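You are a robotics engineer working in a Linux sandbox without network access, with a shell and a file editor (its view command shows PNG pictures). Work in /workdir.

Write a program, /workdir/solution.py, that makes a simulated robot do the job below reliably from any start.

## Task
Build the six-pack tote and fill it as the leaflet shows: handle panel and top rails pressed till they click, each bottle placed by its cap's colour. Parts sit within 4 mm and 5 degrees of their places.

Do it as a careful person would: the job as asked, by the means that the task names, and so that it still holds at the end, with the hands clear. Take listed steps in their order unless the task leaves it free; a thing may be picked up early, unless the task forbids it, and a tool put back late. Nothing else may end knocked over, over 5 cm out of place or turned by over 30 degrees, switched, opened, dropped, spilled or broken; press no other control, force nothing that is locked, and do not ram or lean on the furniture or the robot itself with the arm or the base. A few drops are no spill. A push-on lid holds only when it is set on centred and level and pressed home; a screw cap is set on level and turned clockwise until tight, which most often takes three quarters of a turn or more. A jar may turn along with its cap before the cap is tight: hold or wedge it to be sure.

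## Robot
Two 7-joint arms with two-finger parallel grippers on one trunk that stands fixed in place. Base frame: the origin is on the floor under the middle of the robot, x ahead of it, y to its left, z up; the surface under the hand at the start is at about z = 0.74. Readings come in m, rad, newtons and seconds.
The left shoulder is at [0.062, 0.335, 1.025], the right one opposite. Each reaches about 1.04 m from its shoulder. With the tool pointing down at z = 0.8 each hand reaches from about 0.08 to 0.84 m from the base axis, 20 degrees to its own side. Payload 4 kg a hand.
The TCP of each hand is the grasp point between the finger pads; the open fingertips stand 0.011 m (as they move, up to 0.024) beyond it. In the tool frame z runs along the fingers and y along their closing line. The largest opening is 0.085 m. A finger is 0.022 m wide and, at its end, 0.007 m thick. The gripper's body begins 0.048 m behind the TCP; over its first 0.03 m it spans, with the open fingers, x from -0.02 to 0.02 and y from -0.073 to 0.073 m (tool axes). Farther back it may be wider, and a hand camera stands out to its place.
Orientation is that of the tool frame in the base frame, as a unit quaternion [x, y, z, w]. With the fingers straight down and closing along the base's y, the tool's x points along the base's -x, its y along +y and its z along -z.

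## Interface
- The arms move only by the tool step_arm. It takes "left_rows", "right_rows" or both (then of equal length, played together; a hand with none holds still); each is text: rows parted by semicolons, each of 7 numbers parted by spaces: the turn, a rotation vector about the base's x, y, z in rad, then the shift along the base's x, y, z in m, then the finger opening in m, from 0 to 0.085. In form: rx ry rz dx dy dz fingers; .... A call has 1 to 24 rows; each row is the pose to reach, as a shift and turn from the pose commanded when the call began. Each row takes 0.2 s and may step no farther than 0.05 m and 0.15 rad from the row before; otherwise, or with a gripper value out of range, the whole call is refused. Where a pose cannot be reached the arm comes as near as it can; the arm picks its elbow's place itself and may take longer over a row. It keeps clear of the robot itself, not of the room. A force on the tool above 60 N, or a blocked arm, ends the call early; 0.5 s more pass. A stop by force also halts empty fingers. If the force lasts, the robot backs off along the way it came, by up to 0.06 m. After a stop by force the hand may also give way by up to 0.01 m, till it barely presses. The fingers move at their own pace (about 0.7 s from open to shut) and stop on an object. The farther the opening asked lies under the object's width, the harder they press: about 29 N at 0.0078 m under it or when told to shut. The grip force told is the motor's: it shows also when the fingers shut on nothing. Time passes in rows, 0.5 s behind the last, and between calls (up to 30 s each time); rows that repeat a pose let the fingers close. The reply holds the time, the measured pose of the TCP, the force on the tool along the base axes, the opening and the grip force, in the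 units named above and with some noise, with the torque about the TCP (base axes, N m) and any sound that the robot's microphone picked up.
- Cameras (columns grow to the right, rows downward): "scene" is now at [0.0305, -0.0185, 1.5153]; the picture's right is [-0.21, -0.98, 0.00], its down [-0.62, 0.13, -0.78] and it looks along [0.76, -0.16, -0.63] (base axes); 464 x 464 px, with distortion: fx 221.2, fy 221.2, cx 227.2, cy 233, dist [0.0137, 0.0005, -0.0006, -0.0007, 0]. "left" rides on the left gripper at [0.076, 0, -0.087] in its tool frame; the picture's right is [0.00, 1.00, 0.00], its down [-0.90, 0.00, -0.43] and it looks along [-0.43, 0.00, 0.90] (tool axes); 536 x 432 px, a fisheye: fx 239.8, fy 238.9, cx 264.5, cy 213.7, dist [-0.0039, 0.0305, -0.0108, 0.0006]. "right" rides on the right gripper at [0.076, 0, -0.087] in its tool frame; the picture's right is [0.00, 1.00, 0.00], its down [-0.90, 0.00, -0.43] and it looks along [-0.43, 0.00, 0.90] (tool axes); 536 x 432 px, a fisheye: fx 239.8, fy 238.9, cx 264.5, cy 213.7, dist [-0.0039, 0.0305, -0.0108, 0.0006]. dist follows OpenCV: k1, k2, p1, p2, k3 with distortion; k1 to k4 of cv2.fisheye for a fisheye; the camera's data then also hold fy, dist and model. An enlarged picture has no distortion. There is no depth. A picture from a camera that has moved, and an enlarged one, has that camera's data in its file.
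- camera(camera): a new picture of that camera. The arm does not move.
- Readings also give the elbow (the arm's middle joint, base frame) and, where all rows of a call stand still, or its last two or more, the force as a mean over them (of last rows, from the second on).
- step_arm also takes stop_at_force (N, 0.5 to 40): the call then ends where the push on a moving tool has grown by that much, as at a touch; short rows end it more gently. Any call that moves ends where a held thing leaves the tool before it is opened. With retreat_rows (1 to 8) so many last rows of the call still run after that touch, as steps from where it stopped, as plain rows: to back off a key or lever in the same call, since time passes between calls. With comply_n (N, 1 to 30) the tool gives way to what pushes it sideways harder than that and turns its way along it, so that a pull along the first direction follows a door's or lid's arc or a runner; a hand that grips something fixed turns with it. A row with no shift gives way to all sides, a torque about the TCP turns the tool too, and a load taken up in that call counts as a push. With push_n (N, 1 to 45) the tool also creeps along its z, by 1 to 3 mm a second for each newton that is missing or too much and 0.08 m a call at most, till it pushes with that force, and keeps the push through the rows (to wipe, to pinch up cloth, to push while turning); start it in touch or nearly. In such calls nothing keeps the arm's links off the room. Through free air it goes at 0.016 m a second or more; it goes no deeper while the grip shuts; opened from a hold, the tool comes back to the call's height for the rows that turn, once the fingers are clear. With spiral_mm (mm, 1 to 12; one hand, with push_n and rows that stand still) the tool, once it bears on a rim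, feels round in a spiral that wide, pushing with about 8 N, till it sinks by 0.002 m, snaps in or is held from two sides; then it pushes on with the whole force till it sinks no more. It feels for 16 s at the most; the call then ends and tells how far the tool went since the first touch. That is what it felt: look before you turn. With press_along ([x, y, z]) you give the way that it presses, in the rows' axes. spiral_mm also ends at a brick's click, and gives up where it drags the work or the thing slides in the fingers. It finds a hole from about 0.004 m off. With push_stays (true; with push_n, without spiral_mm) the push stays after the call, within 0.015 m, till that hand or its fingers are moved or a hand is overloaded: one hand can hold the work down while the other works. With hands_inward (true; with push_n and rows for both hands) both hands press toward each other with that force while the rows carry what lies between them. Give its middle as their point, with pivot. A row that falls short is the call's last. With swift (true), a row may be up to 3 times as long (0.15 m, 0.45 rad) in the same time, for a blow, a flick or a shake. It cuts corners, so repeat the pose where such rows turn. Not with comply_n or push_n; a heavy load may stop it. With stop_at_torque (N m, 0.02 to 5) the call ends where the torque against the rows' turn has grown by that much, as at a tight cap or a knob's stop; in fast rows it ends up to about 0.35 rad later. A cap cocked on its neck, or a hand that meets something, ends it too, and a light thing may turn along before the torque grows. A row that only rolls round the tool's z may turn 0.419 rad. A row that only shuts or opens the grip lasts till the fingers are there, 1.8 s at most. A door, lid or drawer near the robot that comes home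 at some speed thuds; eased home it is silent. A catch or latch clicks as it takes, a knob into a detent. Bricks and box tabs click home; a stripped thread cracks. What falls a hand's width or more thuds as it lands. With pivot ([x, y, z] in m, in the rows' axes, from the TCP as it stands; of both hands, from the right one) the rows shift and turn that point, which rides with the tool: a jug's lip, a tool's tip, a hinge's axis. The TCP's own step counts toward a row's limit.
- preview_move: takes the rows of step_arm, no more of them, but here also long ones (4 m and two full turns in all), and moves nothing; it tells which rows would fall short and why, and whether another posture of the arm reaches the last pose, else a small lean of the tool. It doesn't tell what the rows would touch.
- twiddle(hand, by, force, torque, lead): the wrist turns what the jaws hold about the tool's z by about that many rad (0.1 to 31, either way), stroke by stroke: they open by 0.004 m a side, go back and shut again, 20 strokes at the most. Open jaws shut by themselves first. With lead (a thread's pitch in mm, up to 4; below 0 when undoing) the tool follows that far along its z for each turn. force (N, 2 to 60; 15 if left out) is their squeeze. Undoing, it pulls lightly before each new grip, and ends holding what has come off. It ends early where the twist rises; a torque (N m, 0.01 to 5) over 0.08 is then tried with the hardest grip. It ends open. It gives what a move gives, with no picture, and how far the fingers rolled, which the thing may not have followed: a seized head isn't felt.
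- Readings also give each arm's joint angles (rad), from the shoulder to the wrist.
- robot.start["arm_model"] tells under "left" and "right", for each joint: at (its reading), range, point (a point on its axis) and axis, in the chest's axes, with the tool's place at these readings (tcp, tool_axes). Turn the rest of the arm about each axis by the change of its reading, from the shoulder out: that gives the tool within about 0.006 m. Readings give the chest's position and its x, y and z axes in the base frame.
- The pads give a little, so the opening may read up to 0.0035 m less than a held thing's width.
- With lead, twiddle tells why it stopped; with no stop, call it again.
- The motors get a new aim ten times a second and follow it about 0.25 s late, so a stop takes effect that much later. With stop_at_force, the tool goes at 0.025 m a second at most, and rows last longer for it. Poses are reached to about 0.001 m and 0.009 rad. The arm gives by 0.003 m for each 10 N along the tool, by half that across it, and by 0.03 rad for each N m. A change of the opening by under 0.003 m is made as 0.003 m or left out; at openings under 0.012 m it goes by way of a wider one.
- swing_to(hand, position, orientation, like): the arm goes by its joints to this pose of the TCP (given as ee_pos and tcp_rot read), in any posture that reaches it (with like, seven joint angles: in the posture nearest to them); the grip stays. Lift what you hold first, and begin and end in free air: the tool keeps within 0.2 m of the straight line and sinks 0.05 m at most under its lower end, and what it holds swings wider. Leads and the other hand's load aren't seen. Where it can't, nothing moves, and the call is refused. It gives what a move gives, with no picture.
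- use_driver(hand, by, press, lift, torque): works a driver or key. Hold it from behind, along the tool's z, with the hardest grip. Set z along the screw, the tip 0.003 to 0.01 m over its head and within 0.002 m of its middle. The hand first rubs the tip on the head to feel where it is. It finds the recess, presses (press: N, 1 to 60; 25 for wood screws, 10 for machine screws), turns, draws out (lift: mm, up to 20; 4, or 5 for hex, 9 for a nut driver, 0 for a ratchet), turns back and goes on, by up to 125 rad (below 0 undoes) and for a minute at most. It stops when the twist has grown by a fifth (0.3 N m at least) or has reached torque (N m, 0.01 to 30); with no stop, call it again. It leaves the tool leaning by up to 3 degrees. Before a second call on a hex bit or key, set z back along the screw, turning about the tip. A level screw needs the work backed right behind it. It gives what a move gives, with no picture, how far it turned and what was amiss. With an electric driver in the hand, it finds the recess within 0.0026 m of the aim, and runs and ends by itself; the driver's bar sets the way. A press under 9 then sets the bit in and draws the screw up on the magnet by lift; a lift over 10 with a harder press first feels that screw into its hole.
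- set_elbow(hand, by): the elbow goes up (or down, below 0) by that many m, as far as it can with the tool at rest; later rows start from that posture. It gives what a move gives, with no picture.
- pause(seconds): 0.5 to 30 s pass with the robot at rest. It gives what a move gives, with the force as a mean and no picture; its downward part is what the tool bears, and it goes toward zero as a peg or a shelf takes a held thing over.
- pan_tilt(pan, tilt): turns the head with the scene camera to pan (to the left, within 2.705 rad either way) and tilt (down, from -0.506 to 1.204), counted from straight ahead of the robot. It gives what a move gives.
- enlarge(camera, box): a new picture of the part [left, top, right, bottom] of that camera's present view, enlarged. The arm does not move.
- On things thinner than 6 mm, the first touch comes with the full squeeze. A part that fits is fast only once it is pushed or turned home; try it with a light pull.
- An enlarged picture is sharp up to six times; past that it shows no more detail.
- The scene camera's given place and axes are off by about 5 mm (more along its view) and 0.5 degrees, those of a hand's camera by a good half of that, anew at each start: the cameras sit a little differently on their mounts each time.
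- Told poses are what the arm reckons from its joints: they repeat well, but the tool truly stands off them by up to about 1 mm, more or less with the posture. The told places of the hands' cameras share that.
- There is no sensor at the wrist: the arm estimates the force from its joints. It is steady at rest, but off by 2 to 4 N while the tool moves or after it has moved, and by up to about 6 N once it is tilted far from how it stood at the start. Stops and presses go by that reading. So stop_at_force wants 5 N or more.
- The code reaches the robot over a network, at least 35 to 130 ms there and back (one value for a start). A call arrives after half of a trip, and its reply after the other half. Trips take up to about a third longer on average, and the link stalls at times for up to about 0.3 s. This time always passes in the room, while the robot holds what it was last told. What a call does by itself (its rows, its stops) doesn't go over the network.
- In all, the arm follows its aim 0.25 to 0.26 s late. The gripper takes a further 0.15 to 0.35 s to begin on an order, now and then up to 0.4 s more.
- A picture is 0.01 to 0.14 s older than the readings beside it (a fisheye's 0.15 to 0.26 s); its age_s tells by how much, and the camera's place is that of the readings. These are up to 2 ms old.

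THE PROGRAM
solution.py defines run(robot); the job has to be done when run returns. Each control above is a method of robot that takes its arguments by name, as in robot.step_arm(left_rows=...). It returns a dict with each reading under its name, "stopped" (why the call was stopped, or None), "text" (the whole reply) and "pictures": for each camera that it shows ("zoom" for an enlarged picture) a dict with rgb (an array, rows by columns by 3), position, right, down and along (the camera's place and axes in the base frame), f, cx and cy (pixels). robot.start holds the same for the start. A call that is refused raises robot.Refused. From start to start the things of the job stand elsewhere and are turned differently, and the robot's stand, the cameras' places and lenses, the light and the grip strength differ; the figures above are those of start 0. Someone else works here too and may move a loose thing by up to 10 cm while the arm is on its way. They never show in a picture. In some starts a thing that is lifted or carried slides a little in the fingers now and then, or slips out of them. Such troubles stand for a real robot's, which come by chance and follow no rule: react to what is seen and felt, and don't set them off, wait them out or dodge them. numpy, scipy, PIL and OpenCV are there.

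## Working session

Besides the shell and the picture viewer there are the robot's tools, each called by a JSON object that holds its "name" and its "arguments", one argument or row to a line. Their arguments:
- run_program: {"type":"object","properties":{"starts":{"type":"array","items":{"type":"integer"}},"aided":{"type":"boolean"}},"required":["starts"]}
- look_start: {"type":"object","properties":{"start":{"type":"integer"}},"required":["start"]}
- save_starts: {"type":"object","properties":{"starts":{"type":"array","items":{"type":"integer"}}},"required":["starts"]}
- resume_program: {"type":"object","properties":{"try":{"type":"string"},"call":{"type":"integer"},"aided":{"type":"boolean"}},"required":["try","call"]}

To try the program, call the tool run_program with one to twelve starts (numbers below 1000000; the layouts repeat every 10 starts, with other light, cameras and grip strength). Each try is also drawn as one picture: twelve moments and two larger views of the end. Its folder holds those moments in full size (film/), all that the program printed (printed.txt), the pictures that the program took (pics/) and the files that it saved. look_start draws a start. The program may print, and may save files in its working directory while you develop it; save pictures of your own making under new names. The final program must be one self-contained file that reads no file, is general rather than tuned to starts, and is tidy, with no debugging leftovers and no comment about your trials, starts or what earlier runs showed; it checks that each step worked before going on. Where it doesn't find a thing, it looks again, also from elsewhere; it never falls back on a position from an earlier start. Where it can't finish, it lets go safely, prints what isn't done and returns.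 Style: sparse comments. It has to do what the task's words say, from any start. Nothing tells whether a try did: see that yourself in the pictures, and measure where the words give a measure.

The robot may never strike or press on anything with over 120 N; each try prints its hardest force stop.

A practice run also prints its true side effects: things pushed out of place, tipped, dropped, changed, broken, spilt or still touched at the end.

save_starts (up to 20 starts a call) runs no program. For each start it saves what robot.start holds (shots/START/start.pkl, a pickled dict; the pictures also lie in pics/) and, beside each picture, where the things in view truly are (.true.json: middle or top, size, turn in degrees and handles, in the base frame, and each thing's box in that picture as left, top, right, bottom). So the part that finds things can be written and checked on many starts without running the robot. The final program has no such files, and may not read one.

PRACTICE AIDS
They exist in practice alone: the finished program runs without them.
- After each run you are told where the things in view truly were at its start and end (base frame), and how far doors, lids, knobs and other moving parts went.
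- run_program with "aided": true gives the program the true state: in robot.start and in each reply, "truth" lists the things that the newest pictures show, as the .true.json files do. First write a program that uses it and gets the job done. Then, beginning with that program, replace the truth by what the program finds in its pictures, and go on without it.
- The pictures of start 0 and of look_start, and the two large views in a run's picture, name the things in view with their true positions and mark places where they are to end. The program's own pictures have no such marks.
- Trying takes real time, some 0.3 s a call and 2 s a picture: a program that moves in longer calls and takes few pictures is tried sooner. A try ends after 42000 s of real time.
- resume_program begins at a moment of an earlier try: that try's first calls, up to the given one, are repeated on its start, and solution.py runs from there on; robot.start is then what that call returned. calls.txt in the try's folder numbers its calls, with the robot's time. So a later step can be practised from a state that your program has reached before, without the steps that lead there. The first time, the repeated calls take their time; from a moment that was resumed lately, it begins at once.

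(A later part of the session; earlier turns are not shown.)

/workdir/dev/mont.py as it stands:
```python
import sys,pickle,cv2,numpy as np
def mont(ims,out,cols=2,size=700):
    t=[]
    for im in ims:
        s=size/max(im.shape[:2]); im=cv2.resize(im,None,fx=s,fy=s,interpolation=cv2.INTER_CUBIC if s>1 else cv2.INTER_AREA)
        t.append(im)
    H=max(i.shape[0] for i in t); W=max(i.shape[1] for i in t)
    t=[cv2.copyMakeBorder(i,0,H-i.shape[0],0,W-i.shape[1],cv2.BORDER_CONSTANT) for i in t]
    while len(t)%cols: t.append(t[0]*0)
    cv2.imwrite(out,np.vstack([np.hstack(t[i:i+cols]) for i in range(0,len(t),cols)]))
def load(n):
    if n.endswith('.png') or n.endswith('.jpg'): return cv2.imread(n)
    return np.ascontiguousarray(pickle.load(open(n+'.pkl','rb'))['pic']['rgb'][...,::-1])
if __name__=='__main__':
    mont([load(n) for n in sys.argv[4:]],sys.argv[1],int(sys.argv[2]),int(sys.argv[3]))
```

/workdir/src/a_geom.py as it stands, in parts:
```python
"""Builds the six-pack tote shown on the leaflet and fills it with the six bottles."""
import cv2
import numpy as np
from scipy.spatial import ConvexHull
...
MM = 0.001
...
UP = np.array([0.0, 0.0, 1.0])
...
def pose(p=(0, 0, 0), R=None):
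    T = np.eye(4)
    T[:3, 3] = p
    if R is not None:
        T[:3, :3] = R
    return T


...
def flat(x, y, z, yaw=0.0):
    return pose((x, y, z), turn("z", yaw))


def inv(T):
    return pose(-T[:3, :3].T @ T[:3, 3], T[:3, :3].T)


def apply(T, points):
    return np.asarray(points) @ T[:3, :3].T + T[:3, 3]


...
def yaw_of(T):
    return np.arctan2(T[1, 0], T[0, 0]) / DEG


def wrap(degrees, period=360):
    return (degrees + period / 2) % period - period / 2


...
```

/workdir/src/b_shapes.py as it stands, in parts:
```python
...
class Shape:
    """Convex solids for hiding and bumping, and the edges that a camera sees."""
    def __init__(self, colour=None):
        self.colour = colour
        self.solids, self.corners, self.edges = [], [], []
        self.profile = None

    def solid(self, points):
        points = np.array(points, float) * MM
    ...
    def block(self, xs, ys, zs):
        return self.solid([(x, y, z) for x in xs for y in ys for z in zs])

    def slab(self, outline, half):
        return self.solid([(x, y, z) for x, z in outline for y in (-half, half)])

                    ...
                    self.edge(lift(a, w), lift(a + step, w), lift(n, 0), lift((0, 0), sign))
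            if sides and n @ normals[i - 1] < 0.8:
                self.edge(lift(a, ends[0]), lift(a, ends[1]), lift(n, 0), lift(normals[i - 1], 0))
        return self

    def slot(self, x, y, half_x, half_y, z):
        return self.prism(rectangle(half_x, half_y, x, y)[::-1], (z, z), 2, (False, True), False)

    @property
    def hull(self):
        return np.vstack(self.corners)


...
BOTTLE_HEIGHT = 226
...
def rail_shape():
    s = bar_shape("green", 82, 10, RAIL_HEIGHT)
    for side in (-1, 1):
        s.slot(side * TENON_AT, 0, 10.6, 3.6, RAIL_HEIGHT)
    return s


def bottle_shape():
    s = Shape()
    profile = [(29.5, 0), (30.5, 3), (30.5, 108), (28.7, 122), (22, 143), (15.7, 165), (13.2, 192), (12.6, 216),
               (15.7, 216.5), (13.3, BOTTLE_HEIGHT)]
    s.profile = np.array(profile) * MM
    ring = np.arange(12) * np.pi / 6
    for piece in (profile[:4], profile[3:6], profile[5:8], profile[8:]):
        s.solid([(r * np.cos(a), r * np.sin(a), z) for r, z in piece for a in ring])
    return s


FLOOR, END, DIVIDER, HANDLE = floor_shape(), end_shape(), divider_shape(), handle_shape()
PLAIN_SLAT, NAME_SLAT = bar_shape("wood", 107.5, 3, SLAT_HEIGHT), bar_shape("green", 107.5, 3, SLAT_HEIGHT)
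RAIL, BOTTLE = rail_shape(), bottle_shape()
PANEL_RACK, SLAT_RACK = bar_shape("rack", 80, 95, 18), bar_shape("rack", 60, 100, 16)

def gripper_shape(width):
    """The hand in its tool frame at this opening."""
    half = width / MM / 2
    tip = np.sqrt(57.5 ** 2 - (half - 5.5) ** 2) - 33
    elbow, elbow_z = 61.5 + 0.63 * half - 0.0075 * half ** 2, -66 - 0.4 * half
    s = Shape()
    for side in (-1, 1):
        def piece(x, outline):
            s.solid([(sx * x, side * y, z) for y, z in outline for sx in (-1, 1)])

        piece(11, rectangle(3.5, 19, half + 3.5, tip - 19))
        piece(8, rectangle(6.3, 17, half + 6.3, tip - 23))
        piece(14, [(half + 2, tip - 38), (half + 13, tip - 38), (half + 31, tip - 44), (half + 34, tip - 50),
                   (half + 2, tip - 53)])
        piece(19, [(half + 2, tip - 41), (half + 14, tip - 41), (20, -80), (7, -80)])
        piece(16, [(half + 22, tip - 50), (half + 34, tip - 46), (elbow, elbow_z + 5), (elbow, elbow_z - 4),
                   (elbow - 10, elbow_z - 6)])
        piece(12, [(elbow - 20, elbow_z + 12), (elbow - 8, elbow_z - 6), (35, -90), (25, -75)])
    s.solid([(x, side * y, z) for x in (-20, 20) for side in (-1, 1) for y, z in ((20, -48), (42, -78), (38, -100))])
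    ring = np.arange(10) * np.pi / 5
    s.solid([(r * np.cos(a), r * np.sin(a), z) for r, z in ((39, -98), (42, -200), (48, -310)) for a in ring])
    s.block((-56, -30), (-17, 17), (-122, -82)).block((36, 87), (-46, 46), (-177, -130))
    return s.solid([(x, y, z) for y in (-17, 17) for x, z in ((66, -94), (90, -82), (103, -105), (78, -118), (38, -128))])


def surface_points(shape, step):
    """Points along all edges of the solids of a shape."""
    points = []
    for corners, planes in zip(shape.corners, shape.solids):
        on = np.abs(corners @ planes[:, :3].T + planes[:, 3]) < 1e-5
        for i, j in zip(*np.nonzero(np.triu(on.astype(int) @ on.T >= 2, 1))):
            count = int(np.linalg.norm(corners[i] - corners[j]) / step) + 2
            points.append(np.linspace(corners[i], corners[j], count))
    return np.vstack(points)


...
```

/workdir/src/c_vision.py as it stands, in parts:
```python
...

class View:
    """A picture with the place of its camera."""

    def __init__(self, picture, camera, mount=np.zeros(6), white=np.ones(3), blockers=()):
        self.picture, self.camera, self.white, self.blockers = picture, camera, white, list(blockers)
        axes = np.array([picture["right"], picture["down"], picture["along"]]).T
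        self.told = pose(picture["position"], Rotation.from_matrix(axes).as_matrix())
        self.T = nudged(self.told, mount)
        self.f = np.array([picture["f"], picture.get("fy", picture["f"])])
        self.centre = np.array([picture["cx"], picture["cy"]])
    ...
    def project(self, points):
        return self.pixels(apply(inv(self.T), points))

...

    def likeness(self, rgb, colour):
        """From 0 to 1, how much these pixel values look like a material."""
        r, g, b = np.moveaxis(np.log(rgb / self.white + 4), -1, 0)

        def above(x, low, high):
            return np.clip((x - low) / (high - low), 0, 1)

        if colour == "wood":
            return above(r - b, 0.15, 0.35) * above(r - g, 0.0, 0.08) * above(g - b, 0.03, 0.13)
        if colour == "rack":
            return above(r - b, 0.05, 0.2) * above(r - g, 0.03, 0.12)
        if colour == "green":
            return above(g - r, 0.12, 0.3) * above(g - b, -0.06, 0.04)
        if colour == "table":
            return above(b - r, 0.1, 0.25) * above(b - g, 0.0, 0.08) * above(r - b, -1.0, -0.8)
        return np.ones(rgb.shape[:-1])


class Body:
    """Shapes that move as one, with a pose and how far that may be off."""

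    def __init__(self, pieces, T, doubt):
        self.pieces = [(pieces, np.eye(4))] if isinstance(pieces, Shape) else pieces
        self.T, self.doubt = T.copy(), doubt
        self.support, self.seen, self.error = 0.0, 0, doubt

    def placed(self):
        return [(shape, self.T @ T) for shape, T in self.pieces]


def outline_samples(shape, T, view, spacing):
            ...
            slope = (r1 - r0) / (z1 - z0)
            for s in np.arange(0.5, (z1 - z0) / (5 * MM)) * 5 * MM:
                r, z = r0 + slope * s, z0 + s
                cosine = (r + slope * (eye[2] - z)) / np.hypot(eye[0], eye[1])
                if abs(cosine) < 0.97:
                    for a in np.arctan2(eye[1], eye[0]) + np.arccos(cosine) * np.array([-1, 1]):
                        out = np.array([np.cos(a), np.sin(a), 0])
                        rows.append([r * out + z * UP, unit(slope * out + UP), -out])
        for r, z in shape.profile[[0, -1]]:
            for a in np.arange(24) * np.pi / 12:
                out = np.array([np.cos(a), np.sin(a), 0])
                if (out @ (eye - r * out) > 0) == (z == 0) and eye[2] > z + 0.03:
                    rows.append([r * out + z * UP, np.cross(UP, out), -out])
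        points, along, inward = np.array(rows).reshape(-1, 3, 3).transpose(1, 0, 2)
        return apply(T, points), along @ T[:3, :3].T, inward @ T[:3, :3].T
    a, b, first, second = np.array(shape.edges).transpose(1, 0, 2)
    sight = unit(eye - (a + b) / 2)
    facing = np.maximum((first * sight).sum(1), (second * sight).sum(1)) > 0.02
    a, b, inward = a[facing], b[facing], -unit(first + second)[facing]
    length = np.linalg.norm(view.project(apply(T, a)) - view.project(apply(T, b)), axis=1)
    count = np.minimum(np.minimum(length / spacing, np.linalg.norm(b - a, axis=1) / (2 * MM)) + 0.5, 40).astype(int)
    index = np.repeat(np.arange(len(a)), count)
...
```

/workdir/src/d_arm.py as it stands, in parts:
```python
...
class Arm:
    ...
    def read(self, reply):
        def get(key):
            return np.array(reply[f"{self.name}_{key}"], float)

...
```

```bash
cd /workdir; python3 - <<'E'
import re
s=open('src/b_shapes.py').read()
s=s[:s.index('def surface_points')]
s=s.replace('''        self.profile = None

''','''        self.profile = None

''')
s=s.replace('''    @property
    def hull(self):
        return np.vstack(self.corners)
''','''    @cached_property
    def hull(self):
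        return np.vstack(self.corners)

    @cached_property
    def wires(self):
        """Points along the edges of the solids."""
        points = []
        for corners, planes in zip(self.corners, self.solids):
            on = (np.abs(corners @ planes[:, :3].T + planes[:, 3]) < 1e-5).astype(int)
            for i, j in zip(*np.nonzero(np.triu(on @ on.T >= 2, 1))):
                count = int(np.linalg.norm(corners[i] - corners[j]) / (12 * MM)) + 2
                points.append(np.linspace(corners[i], corners[j], count))
        return np.unique(np.vstack(points).round(5), axis=0)
''')
old=s[s.index('def bottle_shape'):s.index('FLOOR, END, DIVIDER')]
new='''def round_shape(colour, profile):
    s = Shape(colour)
    s.profile = np.array(profile) * MM
    for ends in zip(profile[:-1], profile[1:]):
        s.solid([(r * np.cos(a), r * np.sin(a), z) for r, z in ends for a in np.arange(12) * np.pi / 6])
    return s


@cache
def bottle_pieces(colour):
    """Foot, label, shoulder, neck label, neck and cap."""
    bands = [(None, [(30.5, 0), (30.5, 32)]), (colour, [(30.5, 32), (30.5, 98)]),
             ("glass", [(30.5, 98), (29.5, 118), (20.5, 148), (14.5, 178)]), (colour, [(14.5, 178), (13, 202)]),
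             ("glass", [(13, 202), (12.6, 217)]), (colour, [(15.5, 217), (13.5, BOTTLE_HEIGHT)])]
    return [(round_shape(*band), np.eye(4)) for band in bands]


'''
s=s.replace(old,new)
s=s.replace('RAIL, BOTTLE = rail_shape(), bottle_shape()','RAIL = rail_shape()')
s=s.replace('''def gripper_shape(width):
    """The hand in its tool frame at this opening."""
    half = width / MM / 2
''','''@cache
def gripper_shape(opening):
    """The hand in its tool frame at this opening in mm."""
    half = opening / 2
''')
s=s.replace('''    s.block((-56, -30), (-17, 17), (-122, -82)).block((36, 87), (-46, 46), (-177, -130))
    return s.solid([(x, y, z) for y in (-17, 17) for x, z in ((66, -94), (90, -82), (103, -105), (78, -118), (38, -128))])
''','''    return s.block((-56, -30), (-17, 17), (-122, -82)).block((36, 87), (-46, 46), (-177, -130))


CAMERA = Shape().slab([(66, -94), (90, -82), (103, -105), (78, -118), (38, -128)], 17)


def hand_at(T, width):
    return [(gripper_shape(int(round(width / MM))), T), (CAMERA, T)]
''')
s+='''def cast(eye, points, pieces, grow=0.0):
    """For rays from the eye through the points: at what share of the way each first meets a piece, and which."""
    first, which = np.full(len(points), np.inf), np.full(len(points), -1)
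    for i, (shape, T) in enumerate(pieces):
        back = inv(T)
        start = apply(back, eye)
        rays = apply(back, points) - start
        for planes in shape.solids:
            rate = rays @ planes[:, :3].T
            rate[np.abs(rate) < 1e-12] = 1e-12
            reach = (grow - planes[:, :3] @ start - planes[:, 3]) / rate
            enter = np.where(rate < 0, reach, 0).max(1)
            hit = (enter < np.where(rate > 0, reach, np.inf).min(1)) & (enter < first) & (enter > 0)
            first[hit], which[hit] = enter[hit], i
    return first, which


def hidden(eye, points, pieces, grow):
    return cast(eye, points, pieces, grow)[0] < 1


def gap(moving, standing, most=0.03):
    """About how far two sets of pieces stay apart, up to most."""
    def box(piece):
        corners = apply(piece[1], piece[0].hull)
        return corners.min(0), corners.max(0)

    least, boxes = most, [box(piece) for piece in standing]
    for a in moving:
        low, high = box(a)
        for b, (other_low, other_high) in zip(standing, boxes):
            if (low < other_high + least).all() and (other_low < high + least).all():
                for (wired, A), (solid, B) in ((a, b), (b, a)):
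                    points = apply(inv(B) @ A, wired.wires)
                    points = points[((points > solid.hull.min(0) - least) & (points < solid.hull.max(0) + least)).all(1)]
                    for planes in solid.solids if len(points) else ():
                        least = min(least, (points @ planes[:, :3].T + planes[:, 3]).max(1).min())
    return least


'''
open('src/b_shapes.py','w').write(s)

s=open('src/a_geom.py').read()
s=s.replace('import cv2\n','from functools import cache, cached_property\nfrom itertools import product\n\nimport cv2\n')
open('src/a_geom.py','w').write(s)

s=open('src/c_vision.py').read()
old=s[s.index('    def likeness'):s.index('class Body')]
new='''    def likeness(self, rgb, colour):
        """From 0 to 1, how much these pixel values look like a material."""
        r, g, b = np.moveaxis(np.log(np.maximum(rgb, 0) / self.white + 4), -1, 0)
        out = np.ones(rgb.shape[:-1], np.float32)
        for value, (rise, top, end, fall) in zip((r - g, g - b, (r + g + b) / 3), COLOURS.get(colour, ())):
            out *= np.clip(np.minimum((value - rise) / (top - rise), (fall - value) / (fall - end)), 0, 1)
        return out

    def cover(self, pieces):
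        """The pixels on which these pieces lie."""
        mask = np.zeros(self.image.shape[:2], np.uint8)
        for shape, T in pieces:
            for corners in shape.corners:
                pixels = self.project(apply(T, corners))
                pixels = pixels[(np.abs(pixels) < 5000).all(1)]
                if len(pixels) > 2:
                    cv2.fillConvexPoly(mask, cv2.convexHull(pixels.round().astype(np.int32)), 1)
        return mask > 0


'''
s=s.replace(old,new)
s=s.replace('''class View:
''','''# Each material's span of red over green, green over blue and brightness, as logarithms.
ANY = (-9, -8, 8, 9)
COLOURS = {"wood": ((0.0, 0.08, 0.7, 0.9), (0.1, 0.22, 0.9, 1.2), (2.8, 3.3, 8, 9)),
           "rack": ((0.08, 0.18, 0.7, 0.9), (0.0, 0.08, 0.5, 0.7), (2.0, 2.6, 4.5, 4.9)),
           "green": ((-9, -8, -0.3, -0.15), (0.0, 0.1, 8, 9), (1.8, 2.3, 4.6, 4.9)),
           "yellow": ((-0.1, 0.0, 0.3, 0.45), (0.5, 0.75, 8, 9), (3.0, 3.4, 8, 9)),
           "red": ((0.6, 0.85, 8, 9), (-0.4, -0.2, 0.3, 0.5), (2.6, 3.0, 8, 9)),
           "blue": ((-9, -8, -0.45, -0.3), (-9, -8, -0.28, -0.16), (2.8, 3.2, 8, 9)),
           "glass": ((-0.15, 0.0, 8, 9), ANY, (-9, -8, 3.5, 4.0)),
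           "table": ((-0.45, -0.32, -0.1, -0.02), (-0.26, -0.18, 0.04, 0.12), (3.3, 3.8, 8, 9)),
           "paper": ((-0.04, 0.0, 0.16, 0.22), (-0.06, -0.02, 0.16, 0.24), (4.2, 4.5, 8, 9))}
CAPS = ("yellow", "red", "blue")


class View:
''')
s=s.replace('''        for r, z in shape.profile[[0, -1]]:
            for a in np.arange(24) * np.pi / 12:
                out = np.array([np.cos(a), np.sin(a), 0])
                if (out @ (eye - r * out) > 0) == (z == 0) and eye[2] > z + 0.03:
                    rows.append([r * out + z * UP, np.cross(UP, out), -out])
''','''        for r, z in shape.profile:
            for a in np.arange(24) * np.pi / 12 if round(z / MM) in (0, BOTTLE_HEIGHT) else ():
                out = np.array([np.cos(a), np.sin(a), 0])
                if (out @ (eye - r * out) > 0) == (z == 0) and eye[2] > z + 0.03:
                    rows.append([r * out + z * UP, np.cross(UP, out), -out])
''')
s+='''def stencil(pieces, view, count):
    """Points that a view shows of some pieces, by colour, and a fringe of points beside them."""
    local = apply(inv(view.T), np.vstack([apply(T, shape.hull) for shape, T in pieces]))
    depth = local[:, 2].mean()
    across = local[:, :2] / np.maximum(local[:, 2:], 0.3 * depth) * depth
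    low, high = across.min(0) - 0.015, across.max(0) + 0.015
    step = np.sqrt(np.prod(high - low) / 3000)
    u, v = np.meshgrid(np.arange(low[0], high[0], step), np.arange(low[1], high[1], step))
    eye, through = view.T[:3, 3], apply(view.T, np.c_[u.ravel(), v.ravel(), np.full(u.size, depth)])
    share, which = cast(eye, through, pieces)
    on = which >= 0
    distance = cv2.distanceTransform((~on).reshape(u.shape).astype(np.uint8), cv2.DIST_L2, 3).ravel() * step
    rng = np.random.default_rng(0)
    picks, fringe = rng.permutation(np.flatnonzero(on))[:count], (distance > 0.003) & (distance < 0.012)
    colours = np.array([str(shape.colour) for shape, _ in pieces])[which[picks]]
    points = eye + share[picks, None] * (through[picks] - eye)
    return {c: points[colours == c] for c in sorted(set(colours)) if c in COLOURS}, rng.permutation(through[fringe])[:count // 2]


def search(body, view, places, yaws, others=()):
    """Slides and turns a body to where its colours best match the view; tells how well, from 0 to 1."""
    names = {shape.colour for shape, _ in body.pieces} & set(COLOURS)
    sharp = {c: view.likeness(view.image, c) for c in names}
    sharp["fringe"] = np.max(list(sharp.values()), 0)
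    unknown = view.cover(list(others) + view.blockers)
    for image in sharp.values():
        image[unknown] = 0.2
    per_metre = view.f[0] / np.linalg.norm(body.T[:3, 3] - view.T[:3, 3])
    lying = flat(0, 0, 0, -yaw_of(body.T)) @ pose(body.T[2, 3] * UP, body.T[:3, :3])

    def best(places, yaws, blur, count, keep):
        maps = {c: np.pad(cv2.GaussianBlur(m, (0, 0), blur * per_metre), 1) for c, m in sharp.items()}
        middle, found = places.mean(0), []
        moves = (np.c_[places - middle, np.zeros(len(places))] @ view.T[:3, :3]).astype(np.float32)

        def total(points, colour):
            local = apply(inv(view.T), points).astype(np.float32) + moves[:, None]
            return view.colours(view.pixels(local) + 1, maps[colour]).sum(1)

        for yaw in yaws:
            T = flat(*middle, 0, yaw) @ lying
            inner, fringe = stencil([(shape, T @ t) for shape, t in body.pieces], view, count)
            scores = sum(total(p, c) for c, p in inner.items()) / sum(map(len, inner.values()))
            scores = scores - 0.5 * total(fringe, "fringe") / len(fringe)
            found += [(scores[i], places[i], yaw) for i in np.argsort(-scores)[:keep]]
        return sorted(found, key=lambda f: -f[0])

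    def refine(score, place, yaw):
        for step in (0.008, 0.003):
            turns = np.arange(-3, 4) * step * 350 if len(yaws) > 1 else np.zeros(1)
            score, place, yaw = best(grid(place, 3 * step, step), yaw + turns, step / 2, 400, 1)[0]
        return score, place, yaw

    leads = []
    for lead in best(places, yaws, 0.007, 120, 30):
        if len(leads) < 3 and all(np.linalg.norm(lead[1] - p) > 0.04 or abs(wrap(lead[2] - a)) > 25 for _, p, a in leads):
            leads.append(lead)
    score, place, yaw = max((refine(*lead) for lead in leads), key=lambda f: f[0])
    body.T = flat(*place, 0, yaw) @ lying
    return score


def grid(middle, reach, step):
    marks = np.arange(-round(reach / step), round(reach / step) + 1) * step
    return np.array(list(product(marks, marks))) + middle[:2]


'''
open('src/c_vision.py','w').write(s)
E
cat > /tmp/s1.py <<'E'
exec(open('dev/off.py').read())
import json,sys
def truth(s): return json.load(open(f'shots/{s%10}/pics/000_scene.true.json'))['things']
def racked(rack,shapes,pitch,z): return [(rack,np.eye(4))]+[(s,flat(0,(i-(len(shapes)-1)/2)*pitch,z)) for i,s in enumerate(shapes)]
ims=[]
for s in map(int,sys.argv[1:]):
    d=pickle.load(open(f'runs/007_start{s}/survey.pkl','rb'))['log']; th=truth(s)
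    v=View(d['table']['pic'],'scene')
    P=grid(np.array([.8,-.15]),.75,.012); P=P[(P[:,0]>.4)&(P[:,0]<1.15)]
    rgb=v.colours(v.project(np.c_[P,np.full(len(P),.74)])); t=np.median(rgb[rgb[:,2]>rgb[:,0]*1.05],0); v.white=t/[96,118,127]
    tab=v.likeness(rgb,'table')>.5; hull=cv2.convexHull(P[tab].astype(np.float32))
    on=np.array([cv2.pointPolygonTest(hull,tuple(map(float,p)),True)>.01 for p in P]); busy=P[on&~tab]
    print(s,t,len(busy))
    todo=[('floor',Body(FLOOR,flat(.7,0,.756),None),180),('prack',Body(racked(PANEL_RACK,[DIVIDER,DIVIDER,END,END,HANDLE],.038,.018),flat(.7,0,.74),None),360),
      ('srack',Body(racked(SLAT_RACK,[PLAIN_SLAT]*2+[NAME_SLAT]*2+[PLAIN_SLAT]*2,.034,.006),flat(.7,0,.74),None),180)]
    todo+=[(c,Body(bottle_pieces(c),flat(.7,0,.74),None),1) for c in CAPS*2]+[('rail',Body(RAIL,flat(.7,0,.74),None),180) for i in range(2)]
    known=[]; out=[]
    for n,b,per in todo:
        t0=time.time(); sc=search(b,v,busy,np.arange(0,per,10),known); known+=b.placed()
        out.append('%s %.2f (%.0f %.0f %.0f) %.1fs'%(n,sc,*b.T[:2,3]/MM,yaw_of(b.T),time.time()-t0))
    print('  ',' | '.join(out))
    im=v.picture['rgb'][...,::-1].copy(); m=v.cover(known).astype(np.uint8); im=cv2.resize(im,None,fx=2,fy=2); cs,_=cv2.findContours(cv2.resize(m,None,fx=2,fy=2),cv2.RETR_LIST,cv2.CHAIN_APPROX_NONE); cv2.drawContours(im,cs,-1,(0,255,0),1); ims.append(im[250:700])
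mont(ims,'/tmp/m.png',2,928)
E
sed -i 's/gripper_shape(d\[.state.\]\[h+._gripper_width.\])/gripper_shape(int(1000*d["state"][h+"_gripper_width"]))/; /if d\[.cam.\]!=.scene./,+2d' dev/off.py; python3 /tmp/s1.py 10 11 12 13 14 15 16 17 18 19
```

```text
10 [ 93.784 111.274 127.712] 2026
   floor 0.94 (716 -189 -3) 0.3s | prack 0.61 (641 62 -177) 1.1s | srack 0.71 (767 -470 3) 0.4s | yellow 0.66 (731 -699 0) 0.1s | red 0.66 (838 -689 0) 0.1s | blue 0.56 (599 -689 0) 0.1s | yellow 0.60 (621 323 0) 0.1s | red 0.58 (711 333 0) 0.1s | blue 0.53 (901 140 0) 0.1s | rail 0.76 (560 -174 61) 0.3s | rail 0.75 (831 227 15) 0.3s
11 [ 78.532  92.463 107.688] 2449
   floor 0.94 (731 -162 6) 0.3s | prack 0.82 (696 114 13) 1.2s | srack 0.70 (663 -434 21) 0.5s | yellow 0.75 (576 326 0) 0.1s | red 0.72 (879 -669 0) 0.1s | blue 0.55 (909 366 0) 0.1s | yellow 0.65 (682 -609 0) 0.1s | red 0.69 (692 314 0) 0.1s | blue 0.51 (591 -606 0) 0.1s | rail 0.73 (579 -95 92) 0.3s | rail 0.70 (875 -159 80) 0.3s
12 [78.139 89.974 96.346] 2463
   floor 0.92 (716 -133 174) 0.3s | prack 0.85 (669 139 -4) 1.2s | srack 0.67 (705 -433 30) 0.5s | yellow 0.70 (612 305 0) 0.1s | red 0.69 (947 -603 0) 0.1s | blue 0.61 (573 -611 0) 0.1s | yellow 0.65 (744 -618 0) 0.1s | red 0.57 (779 389 0) 0.1s | blue 0.45 (944 290 0) 0.1s | rail 0.84 (539 -172 93) 0.3s | rail 0.80 (884 -57 61) 0.3s
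13 [ 88.21  102.604 115.113] 2533
   floor 0.95 (719 -150 1) 0.3s | prack 0.84 (656 130 -9) 1.1s | srack 0.71 (759 -410 18) 0.4s | yellow 0.76 (610 388 0) 0.1s | red 0.67 (692 295 0) 0.1s | blue 0.50 (645 -679 0) 0.1s | yellow 0.70 (660 -590 0) 0.1s | red 0.65 (863 -641 0) 0.1s | blue 0.47 (859 393 0) 0.1s | rail 0.79 (567 -140 76) 0.3s | rail 0.72 (867 -101 112) 0.3s
14 [122.209 145.77  165.771] 2133
   floor 0.95 (740 -192 174) 0.3s | prack 0.81 (623 66 1) 1.0s | srack 0.75 (696 -438 2) 0.3s | yellow 0.66 (623 -588 0) 0.0s | red 0.69 (905 -662 0) 0.0s | blue 0.56 (805 239 0) 0.0s | yellow 0.61 (596 278 0) 0.0s | red 0.43 (686 310 0) 0.0s | blue 0.48 (639 -713 0) 0.1s | rail 0.75 (575 -207 66) 0.2s | rail 0.66 (910 -207 63) 0.2s
15 [ 87.42  107.402 121.189] 2539
   floor 0.93 (704 -163 -178) 0.2s | prack 0.82 (706 129 6) 1.1s | srack 0.49 (685 -444 28) 0.4s | yellow 0.68 (558 317 0) 0.1s | red 0.67 (743 322 0) 0.1s | blue 0.55 (572 -639 0) 0.1s | yellow 0.63 (707 -640 0) 0.1s | red 0.54 (893 -602 0) 0.1s | blue 0.47 (893 314 0) 0.1s | rail 0.75 (553 -65 76) 0.3s | rail 0.66 (887 -219 59) 0.3s
16 [119.133 144.371 178.008] 2374
   floor 0.93 (731 -145 0) 0.3s | prack 0.77 (721 97 -2) 1.1s | srack 0.70 (721 -393 179) 0.4s | yellow 0.61 (600 371 0) 0.1s | red 0.72 (710 275 0) 0.1s | blue 0.49 (585 -578 0) 0.1s | yellow 0.58 (691 -609 0) 0.1s | red 0.70 (893 -554 0) 0.1s | blue 0.44 (959 245 0) 0.1s | rail 0.70 (567 -325 99) 0.3s | rail 0.54 (915 -54 81) 0.3s
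17 [ 93.729 115.701 131.691] 2002
   floor 0.95 (752 -155 174) 0.2s | prack 0.80 (678 105 15) 1.1s | srack 0.73 (773 -438 160) 0.4s | yellow 0.70 (618 311 0) 0.1s | red 0.65 (952 -562 0) 0.1s | blue 0.57 (588 -671 0) 0.1s | yellow 0.67 (720 -623 0) 0.1s | red 0.64 (702 281 0) 0.1s | blue 0.46 (915 242 0) 0.1s | rail 0.78 (608 -210 97) 0.2s | rail 0.70 (944 -121 107) 0.2s
18 [ 89.098 105.102 122.771] 2607
   floor 0.93 (737 -159 -178) 0.3s | prack 0.88 (681 115 -13) 1.2s | srack 0.74 (651 -426 176) 0.5s | yellow 0.72 (573 419 0) 0.1s | red 0.68 (635 317 0) 0.1s | blue 0.60 (857 302 0) 0.1s | yellow 0.66 (713 -614 0) 0.1s | red 0.64 (858 -593 0) 0.1s | blue 0.51 (576 -682 0) 0.1s | rail 0.76 (587 -183 74) 0.3s | rail 0.67 (891 -215 82) 0.3s
19 [ 95.514 117.41  141.568] 2435
   floor 0.94 (701 -145 0) 0.3s | prack 0.81 (680 139 -2) 1.2s | srack 0.76 (688 -417 4) 0.4s | yellow 0.68 (593 326 0) 0.1s | red 0.71 (917 -716 0) 0.1s | blue 0.50 (914 335 0) 0.1s | yellow 0.64 (704 -643 0) 0.1s | red 0.68 (719 329 0) 0.1s | blue 0.43 (594 -636 0) 0.1s | rail 0.72 (555 -162 108) 0.3s | rail 0.63 (892 -172 64) 0.3s
```

View /tmp/m.png

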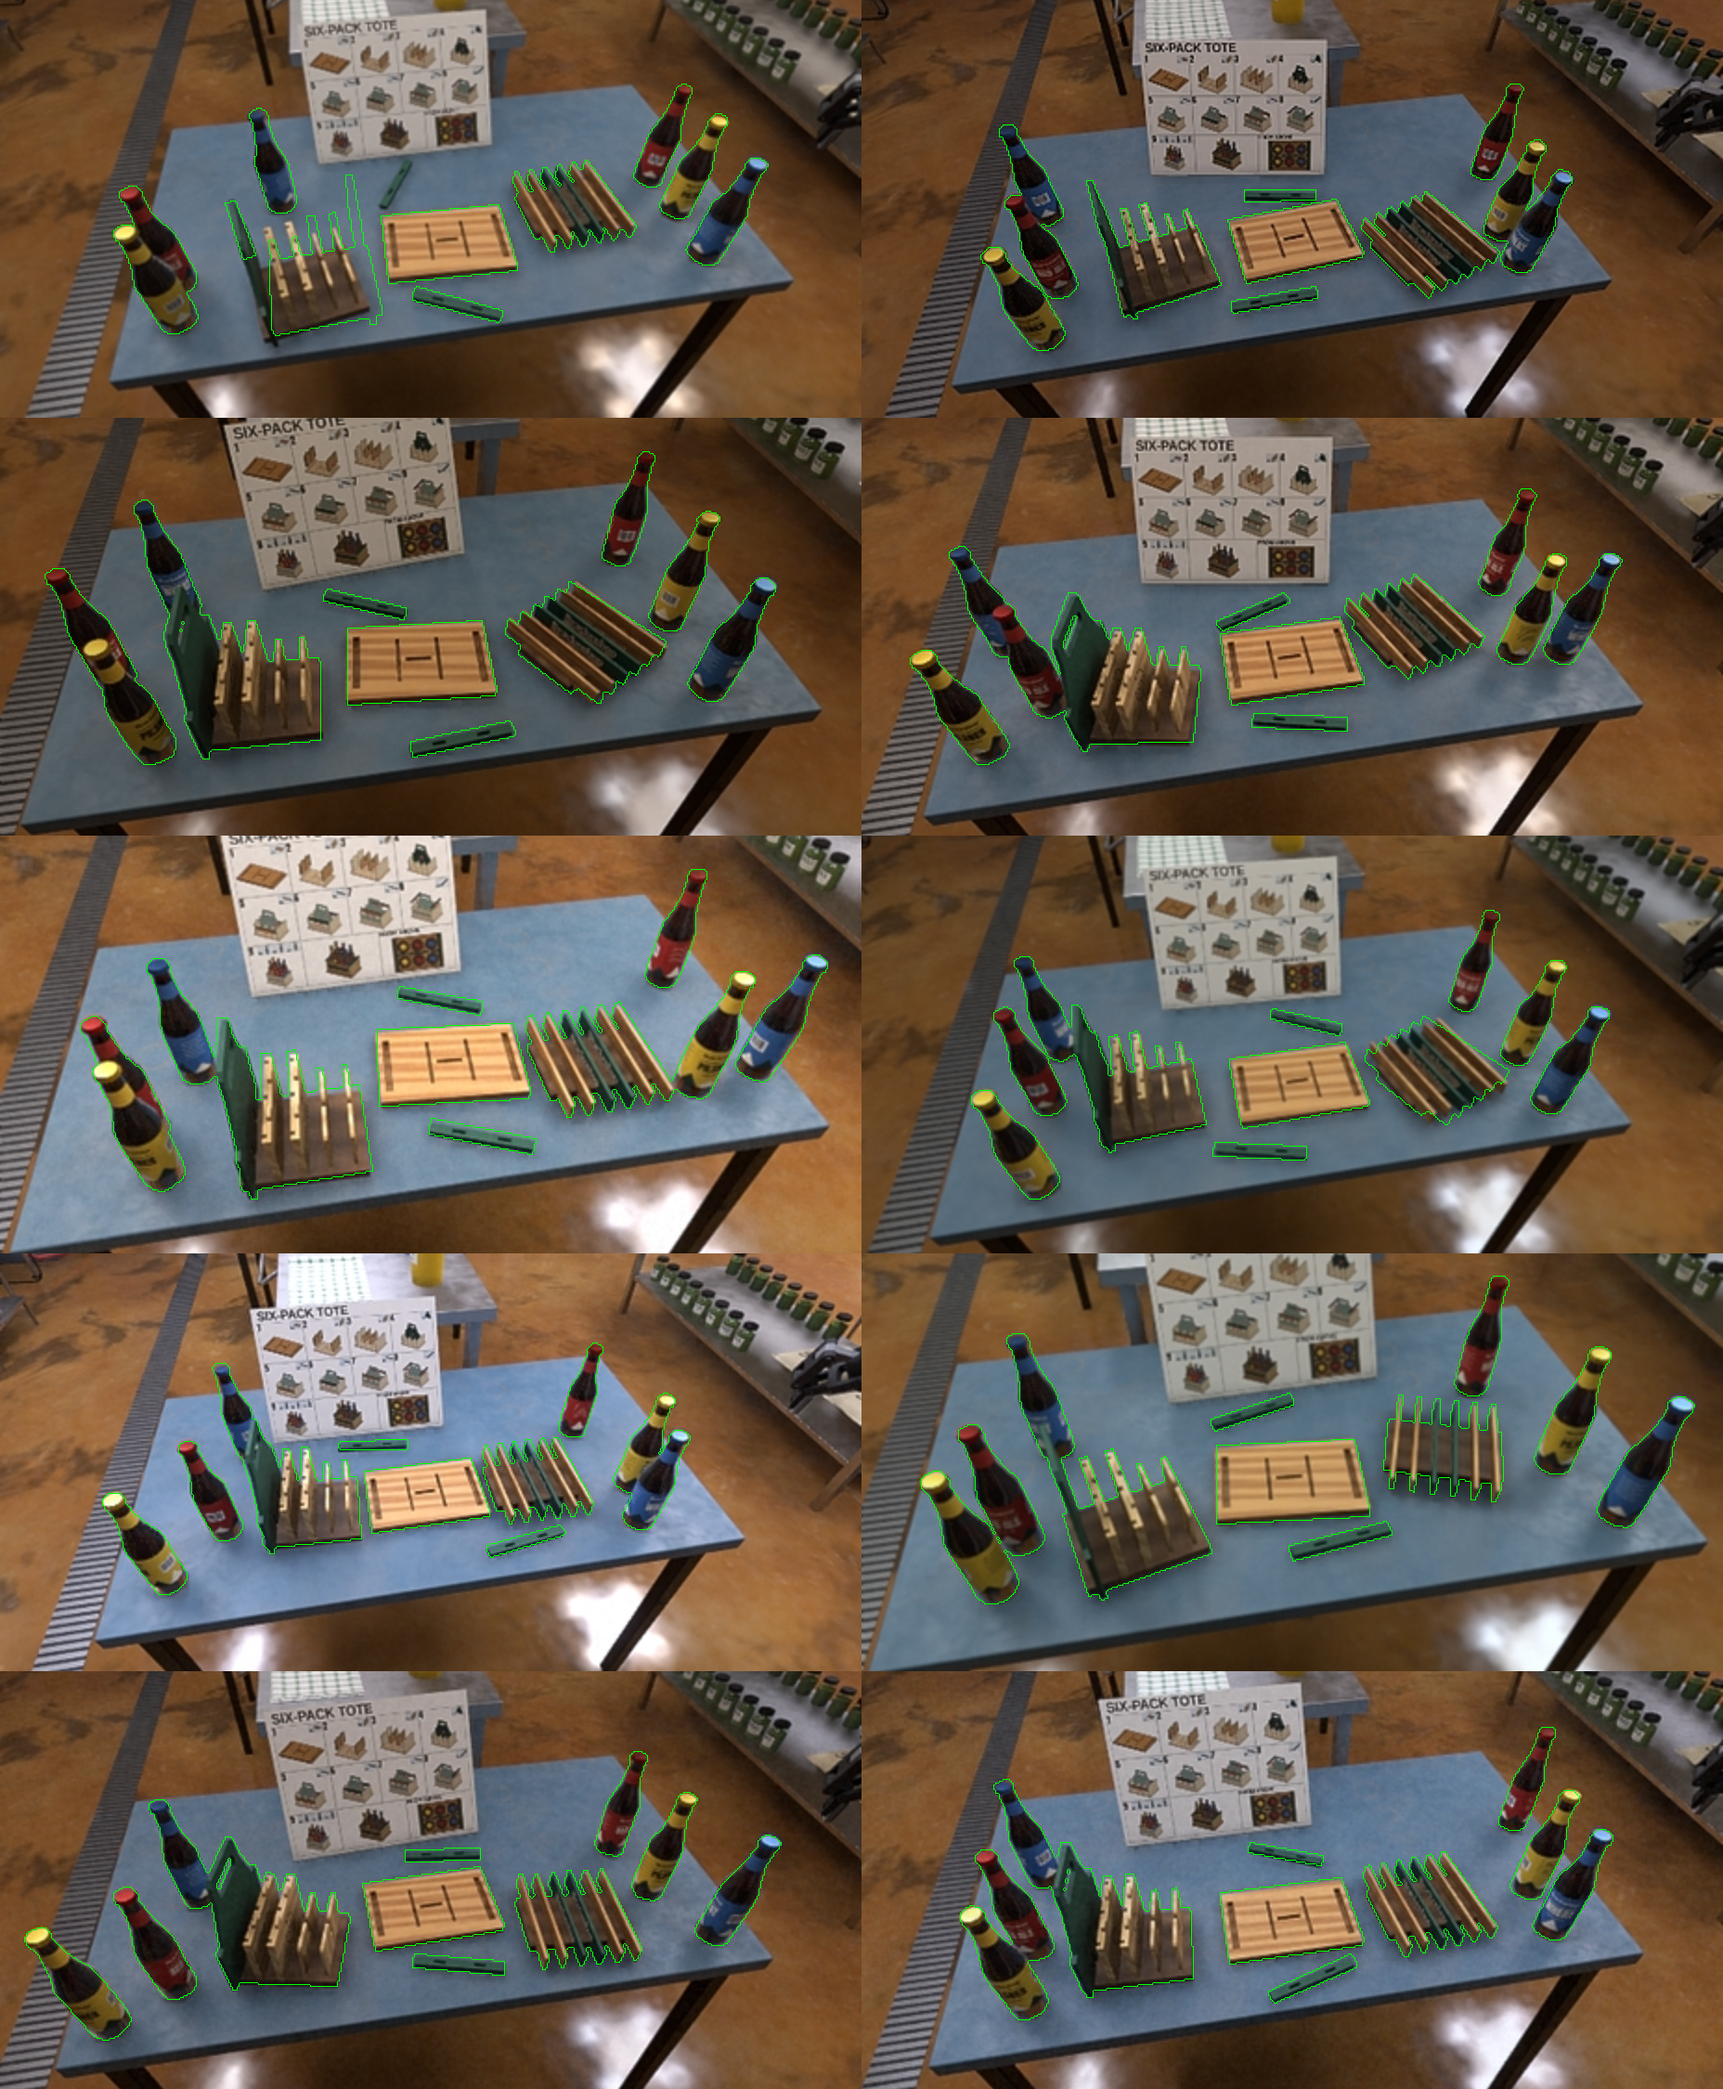

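```bash
cd /workdir; python3 - <<'E'
s=open('src/c_vision.py').read()
old=s[s.index('    def refine(score, place, yaw):'):s.index('    body.T = flat(*place, 0, yaw) @ lying')]
new='''    def distinct(found, count, distance, angle):
        leads = []
        for _, place, yaw in found:
            if all(np.linalg.norm(place - p) > distance or abs(wrap(yaw - a)) > angle for p, a in leads):
                leads.append((place, yaw))
                if len(leads) == count:
                    break
        return leads

    def refine(place, yaw):
        for step in (0.007, 0.005, 0.002):
            turns = np.arange(-2, 3) * step * 450 if len(yaws) > 1 else np.zeros(1)
            score, place, yaw = best(grid(place, 3 * step, step), yaw + turns, step / 2, 400, 1)[0]
        return score, place, yaw

    spots = distinct(best(places, yaws[::2], 0.009, 120, 60), 3, 0.07, 360)
    leads = sorted((f for place, _ in spots for f in best(grid(place, 0.048, 0.008), yaws, 0.005, 200, 3)), key=lambda f: -f[0])
    score, place, yaw = max((refine(*lead) for lead in distinct(leads, 4, 0.02, 10)), key=lambda f: f[0])
'''
s=s.replace(old,new)
open('src/c_vision.py','w').write(s)
E
sed -i 's/np.arange(0,per,10)/np.arange(0,per,6)/' /tmp/s1.py; python3 /tmp/s1.py 10 15 16 | cut -c1-420
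cat > /tmp/lf.py <<'E'
exec(open('dev/off.py').read())
ims=[]
for s in range(10,20):
    d=pickle.load(open(f'runs/007_start{s}/survey.pkl','rb'))['log']
    v=View(d['table']['pic'],'scene')
    P=grid(np.array([.8,-.15]),.75,.012); P=P[(P[:,0]>.4)&(P[:,0]<1.15)]
    rgb=v.colours(v.project(np.c_[P,np.full(len(P),.74)])); t=np.median(rgb[rgb[:,2]>rgb[:,0]*1.05],0); v.white=t/[96,118,127]
    m=v.likeness(v.image,'paper')
    ims.append(np.hstack([np.clip(v.image/v.white,0,255).astype(np.uint8)[100:290,120:330,::-1],np.dstack([m*255]*3).astype(np.uint8)[100:290,120:330]]))
mont(ims,'/tmp/m.png',3,640)
E
python3 /tmp/lf.py
```

```text
10 [ 93.784 111.274 127.712] 2026
   floor 0.95 (718 -188 176) 0.5s | prack 0.81 (640 92 11) 3.0s | srack 0.72 (767 -468 5) 0.8s | yellow 0.66 (726 -692 0) 0.1s | red 0.67 (840 -690 0) 0.1s | blue 0.54 (600 -691 0) 0.1s | yellow 0.62 (622 324 0) 0.1s | red 0.57 (714 336 0) 0.1s | blue 0.53 (900 142 0) 0.1s | rail 0.76 (560 -174 61) 0.4s | rail 0.74 (923 -117 153) 0.4s
15 [ 87.42  107.402 121.189] 2539
   floor 0.94 (704 -163 1) 0.5s | prack 0.85 (706 129 5) 2.7s | srack 0.73 (687 -444 18) 0.7s | yellow 0.70 (555 316 0) 0.1s | red 0.68 (744 322 0) 0.1s | blue 0.54 (570 -638 0) 0.1s | yellow 0.64 (708 -640 0) 0.1s | red 0.53 (892 -604 0) 0.1s | blue 0.47 (893 314 0) 0.1s | rail 0.76 (552 -66 77) 0.4s | rail 0.68 (882 -222 59) 0.4s
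16 [119.133 144.371 178.008] 2374
   floor 0.94 (731 -147 0) 0.4s | prack 0.78 (719 94 -2) 2.9s | srack 0.72 (720 -393 2) 0.8s | yellow 0.66 (599 371 0) 0.1s | red 0.71 (712 275 0) 0.1s | blue 0.50 (583 -578 0) 0.1s | yellow 0.58 (691 -609 0) 0.1s | red 0.70 (892 -556 0) 0.1s | blue 0.46 (956 245 0) 0.1s | rail 0.71 (567 -325 99) 0.5s | rail 0.56 (913 -54 84) 0.5s
```

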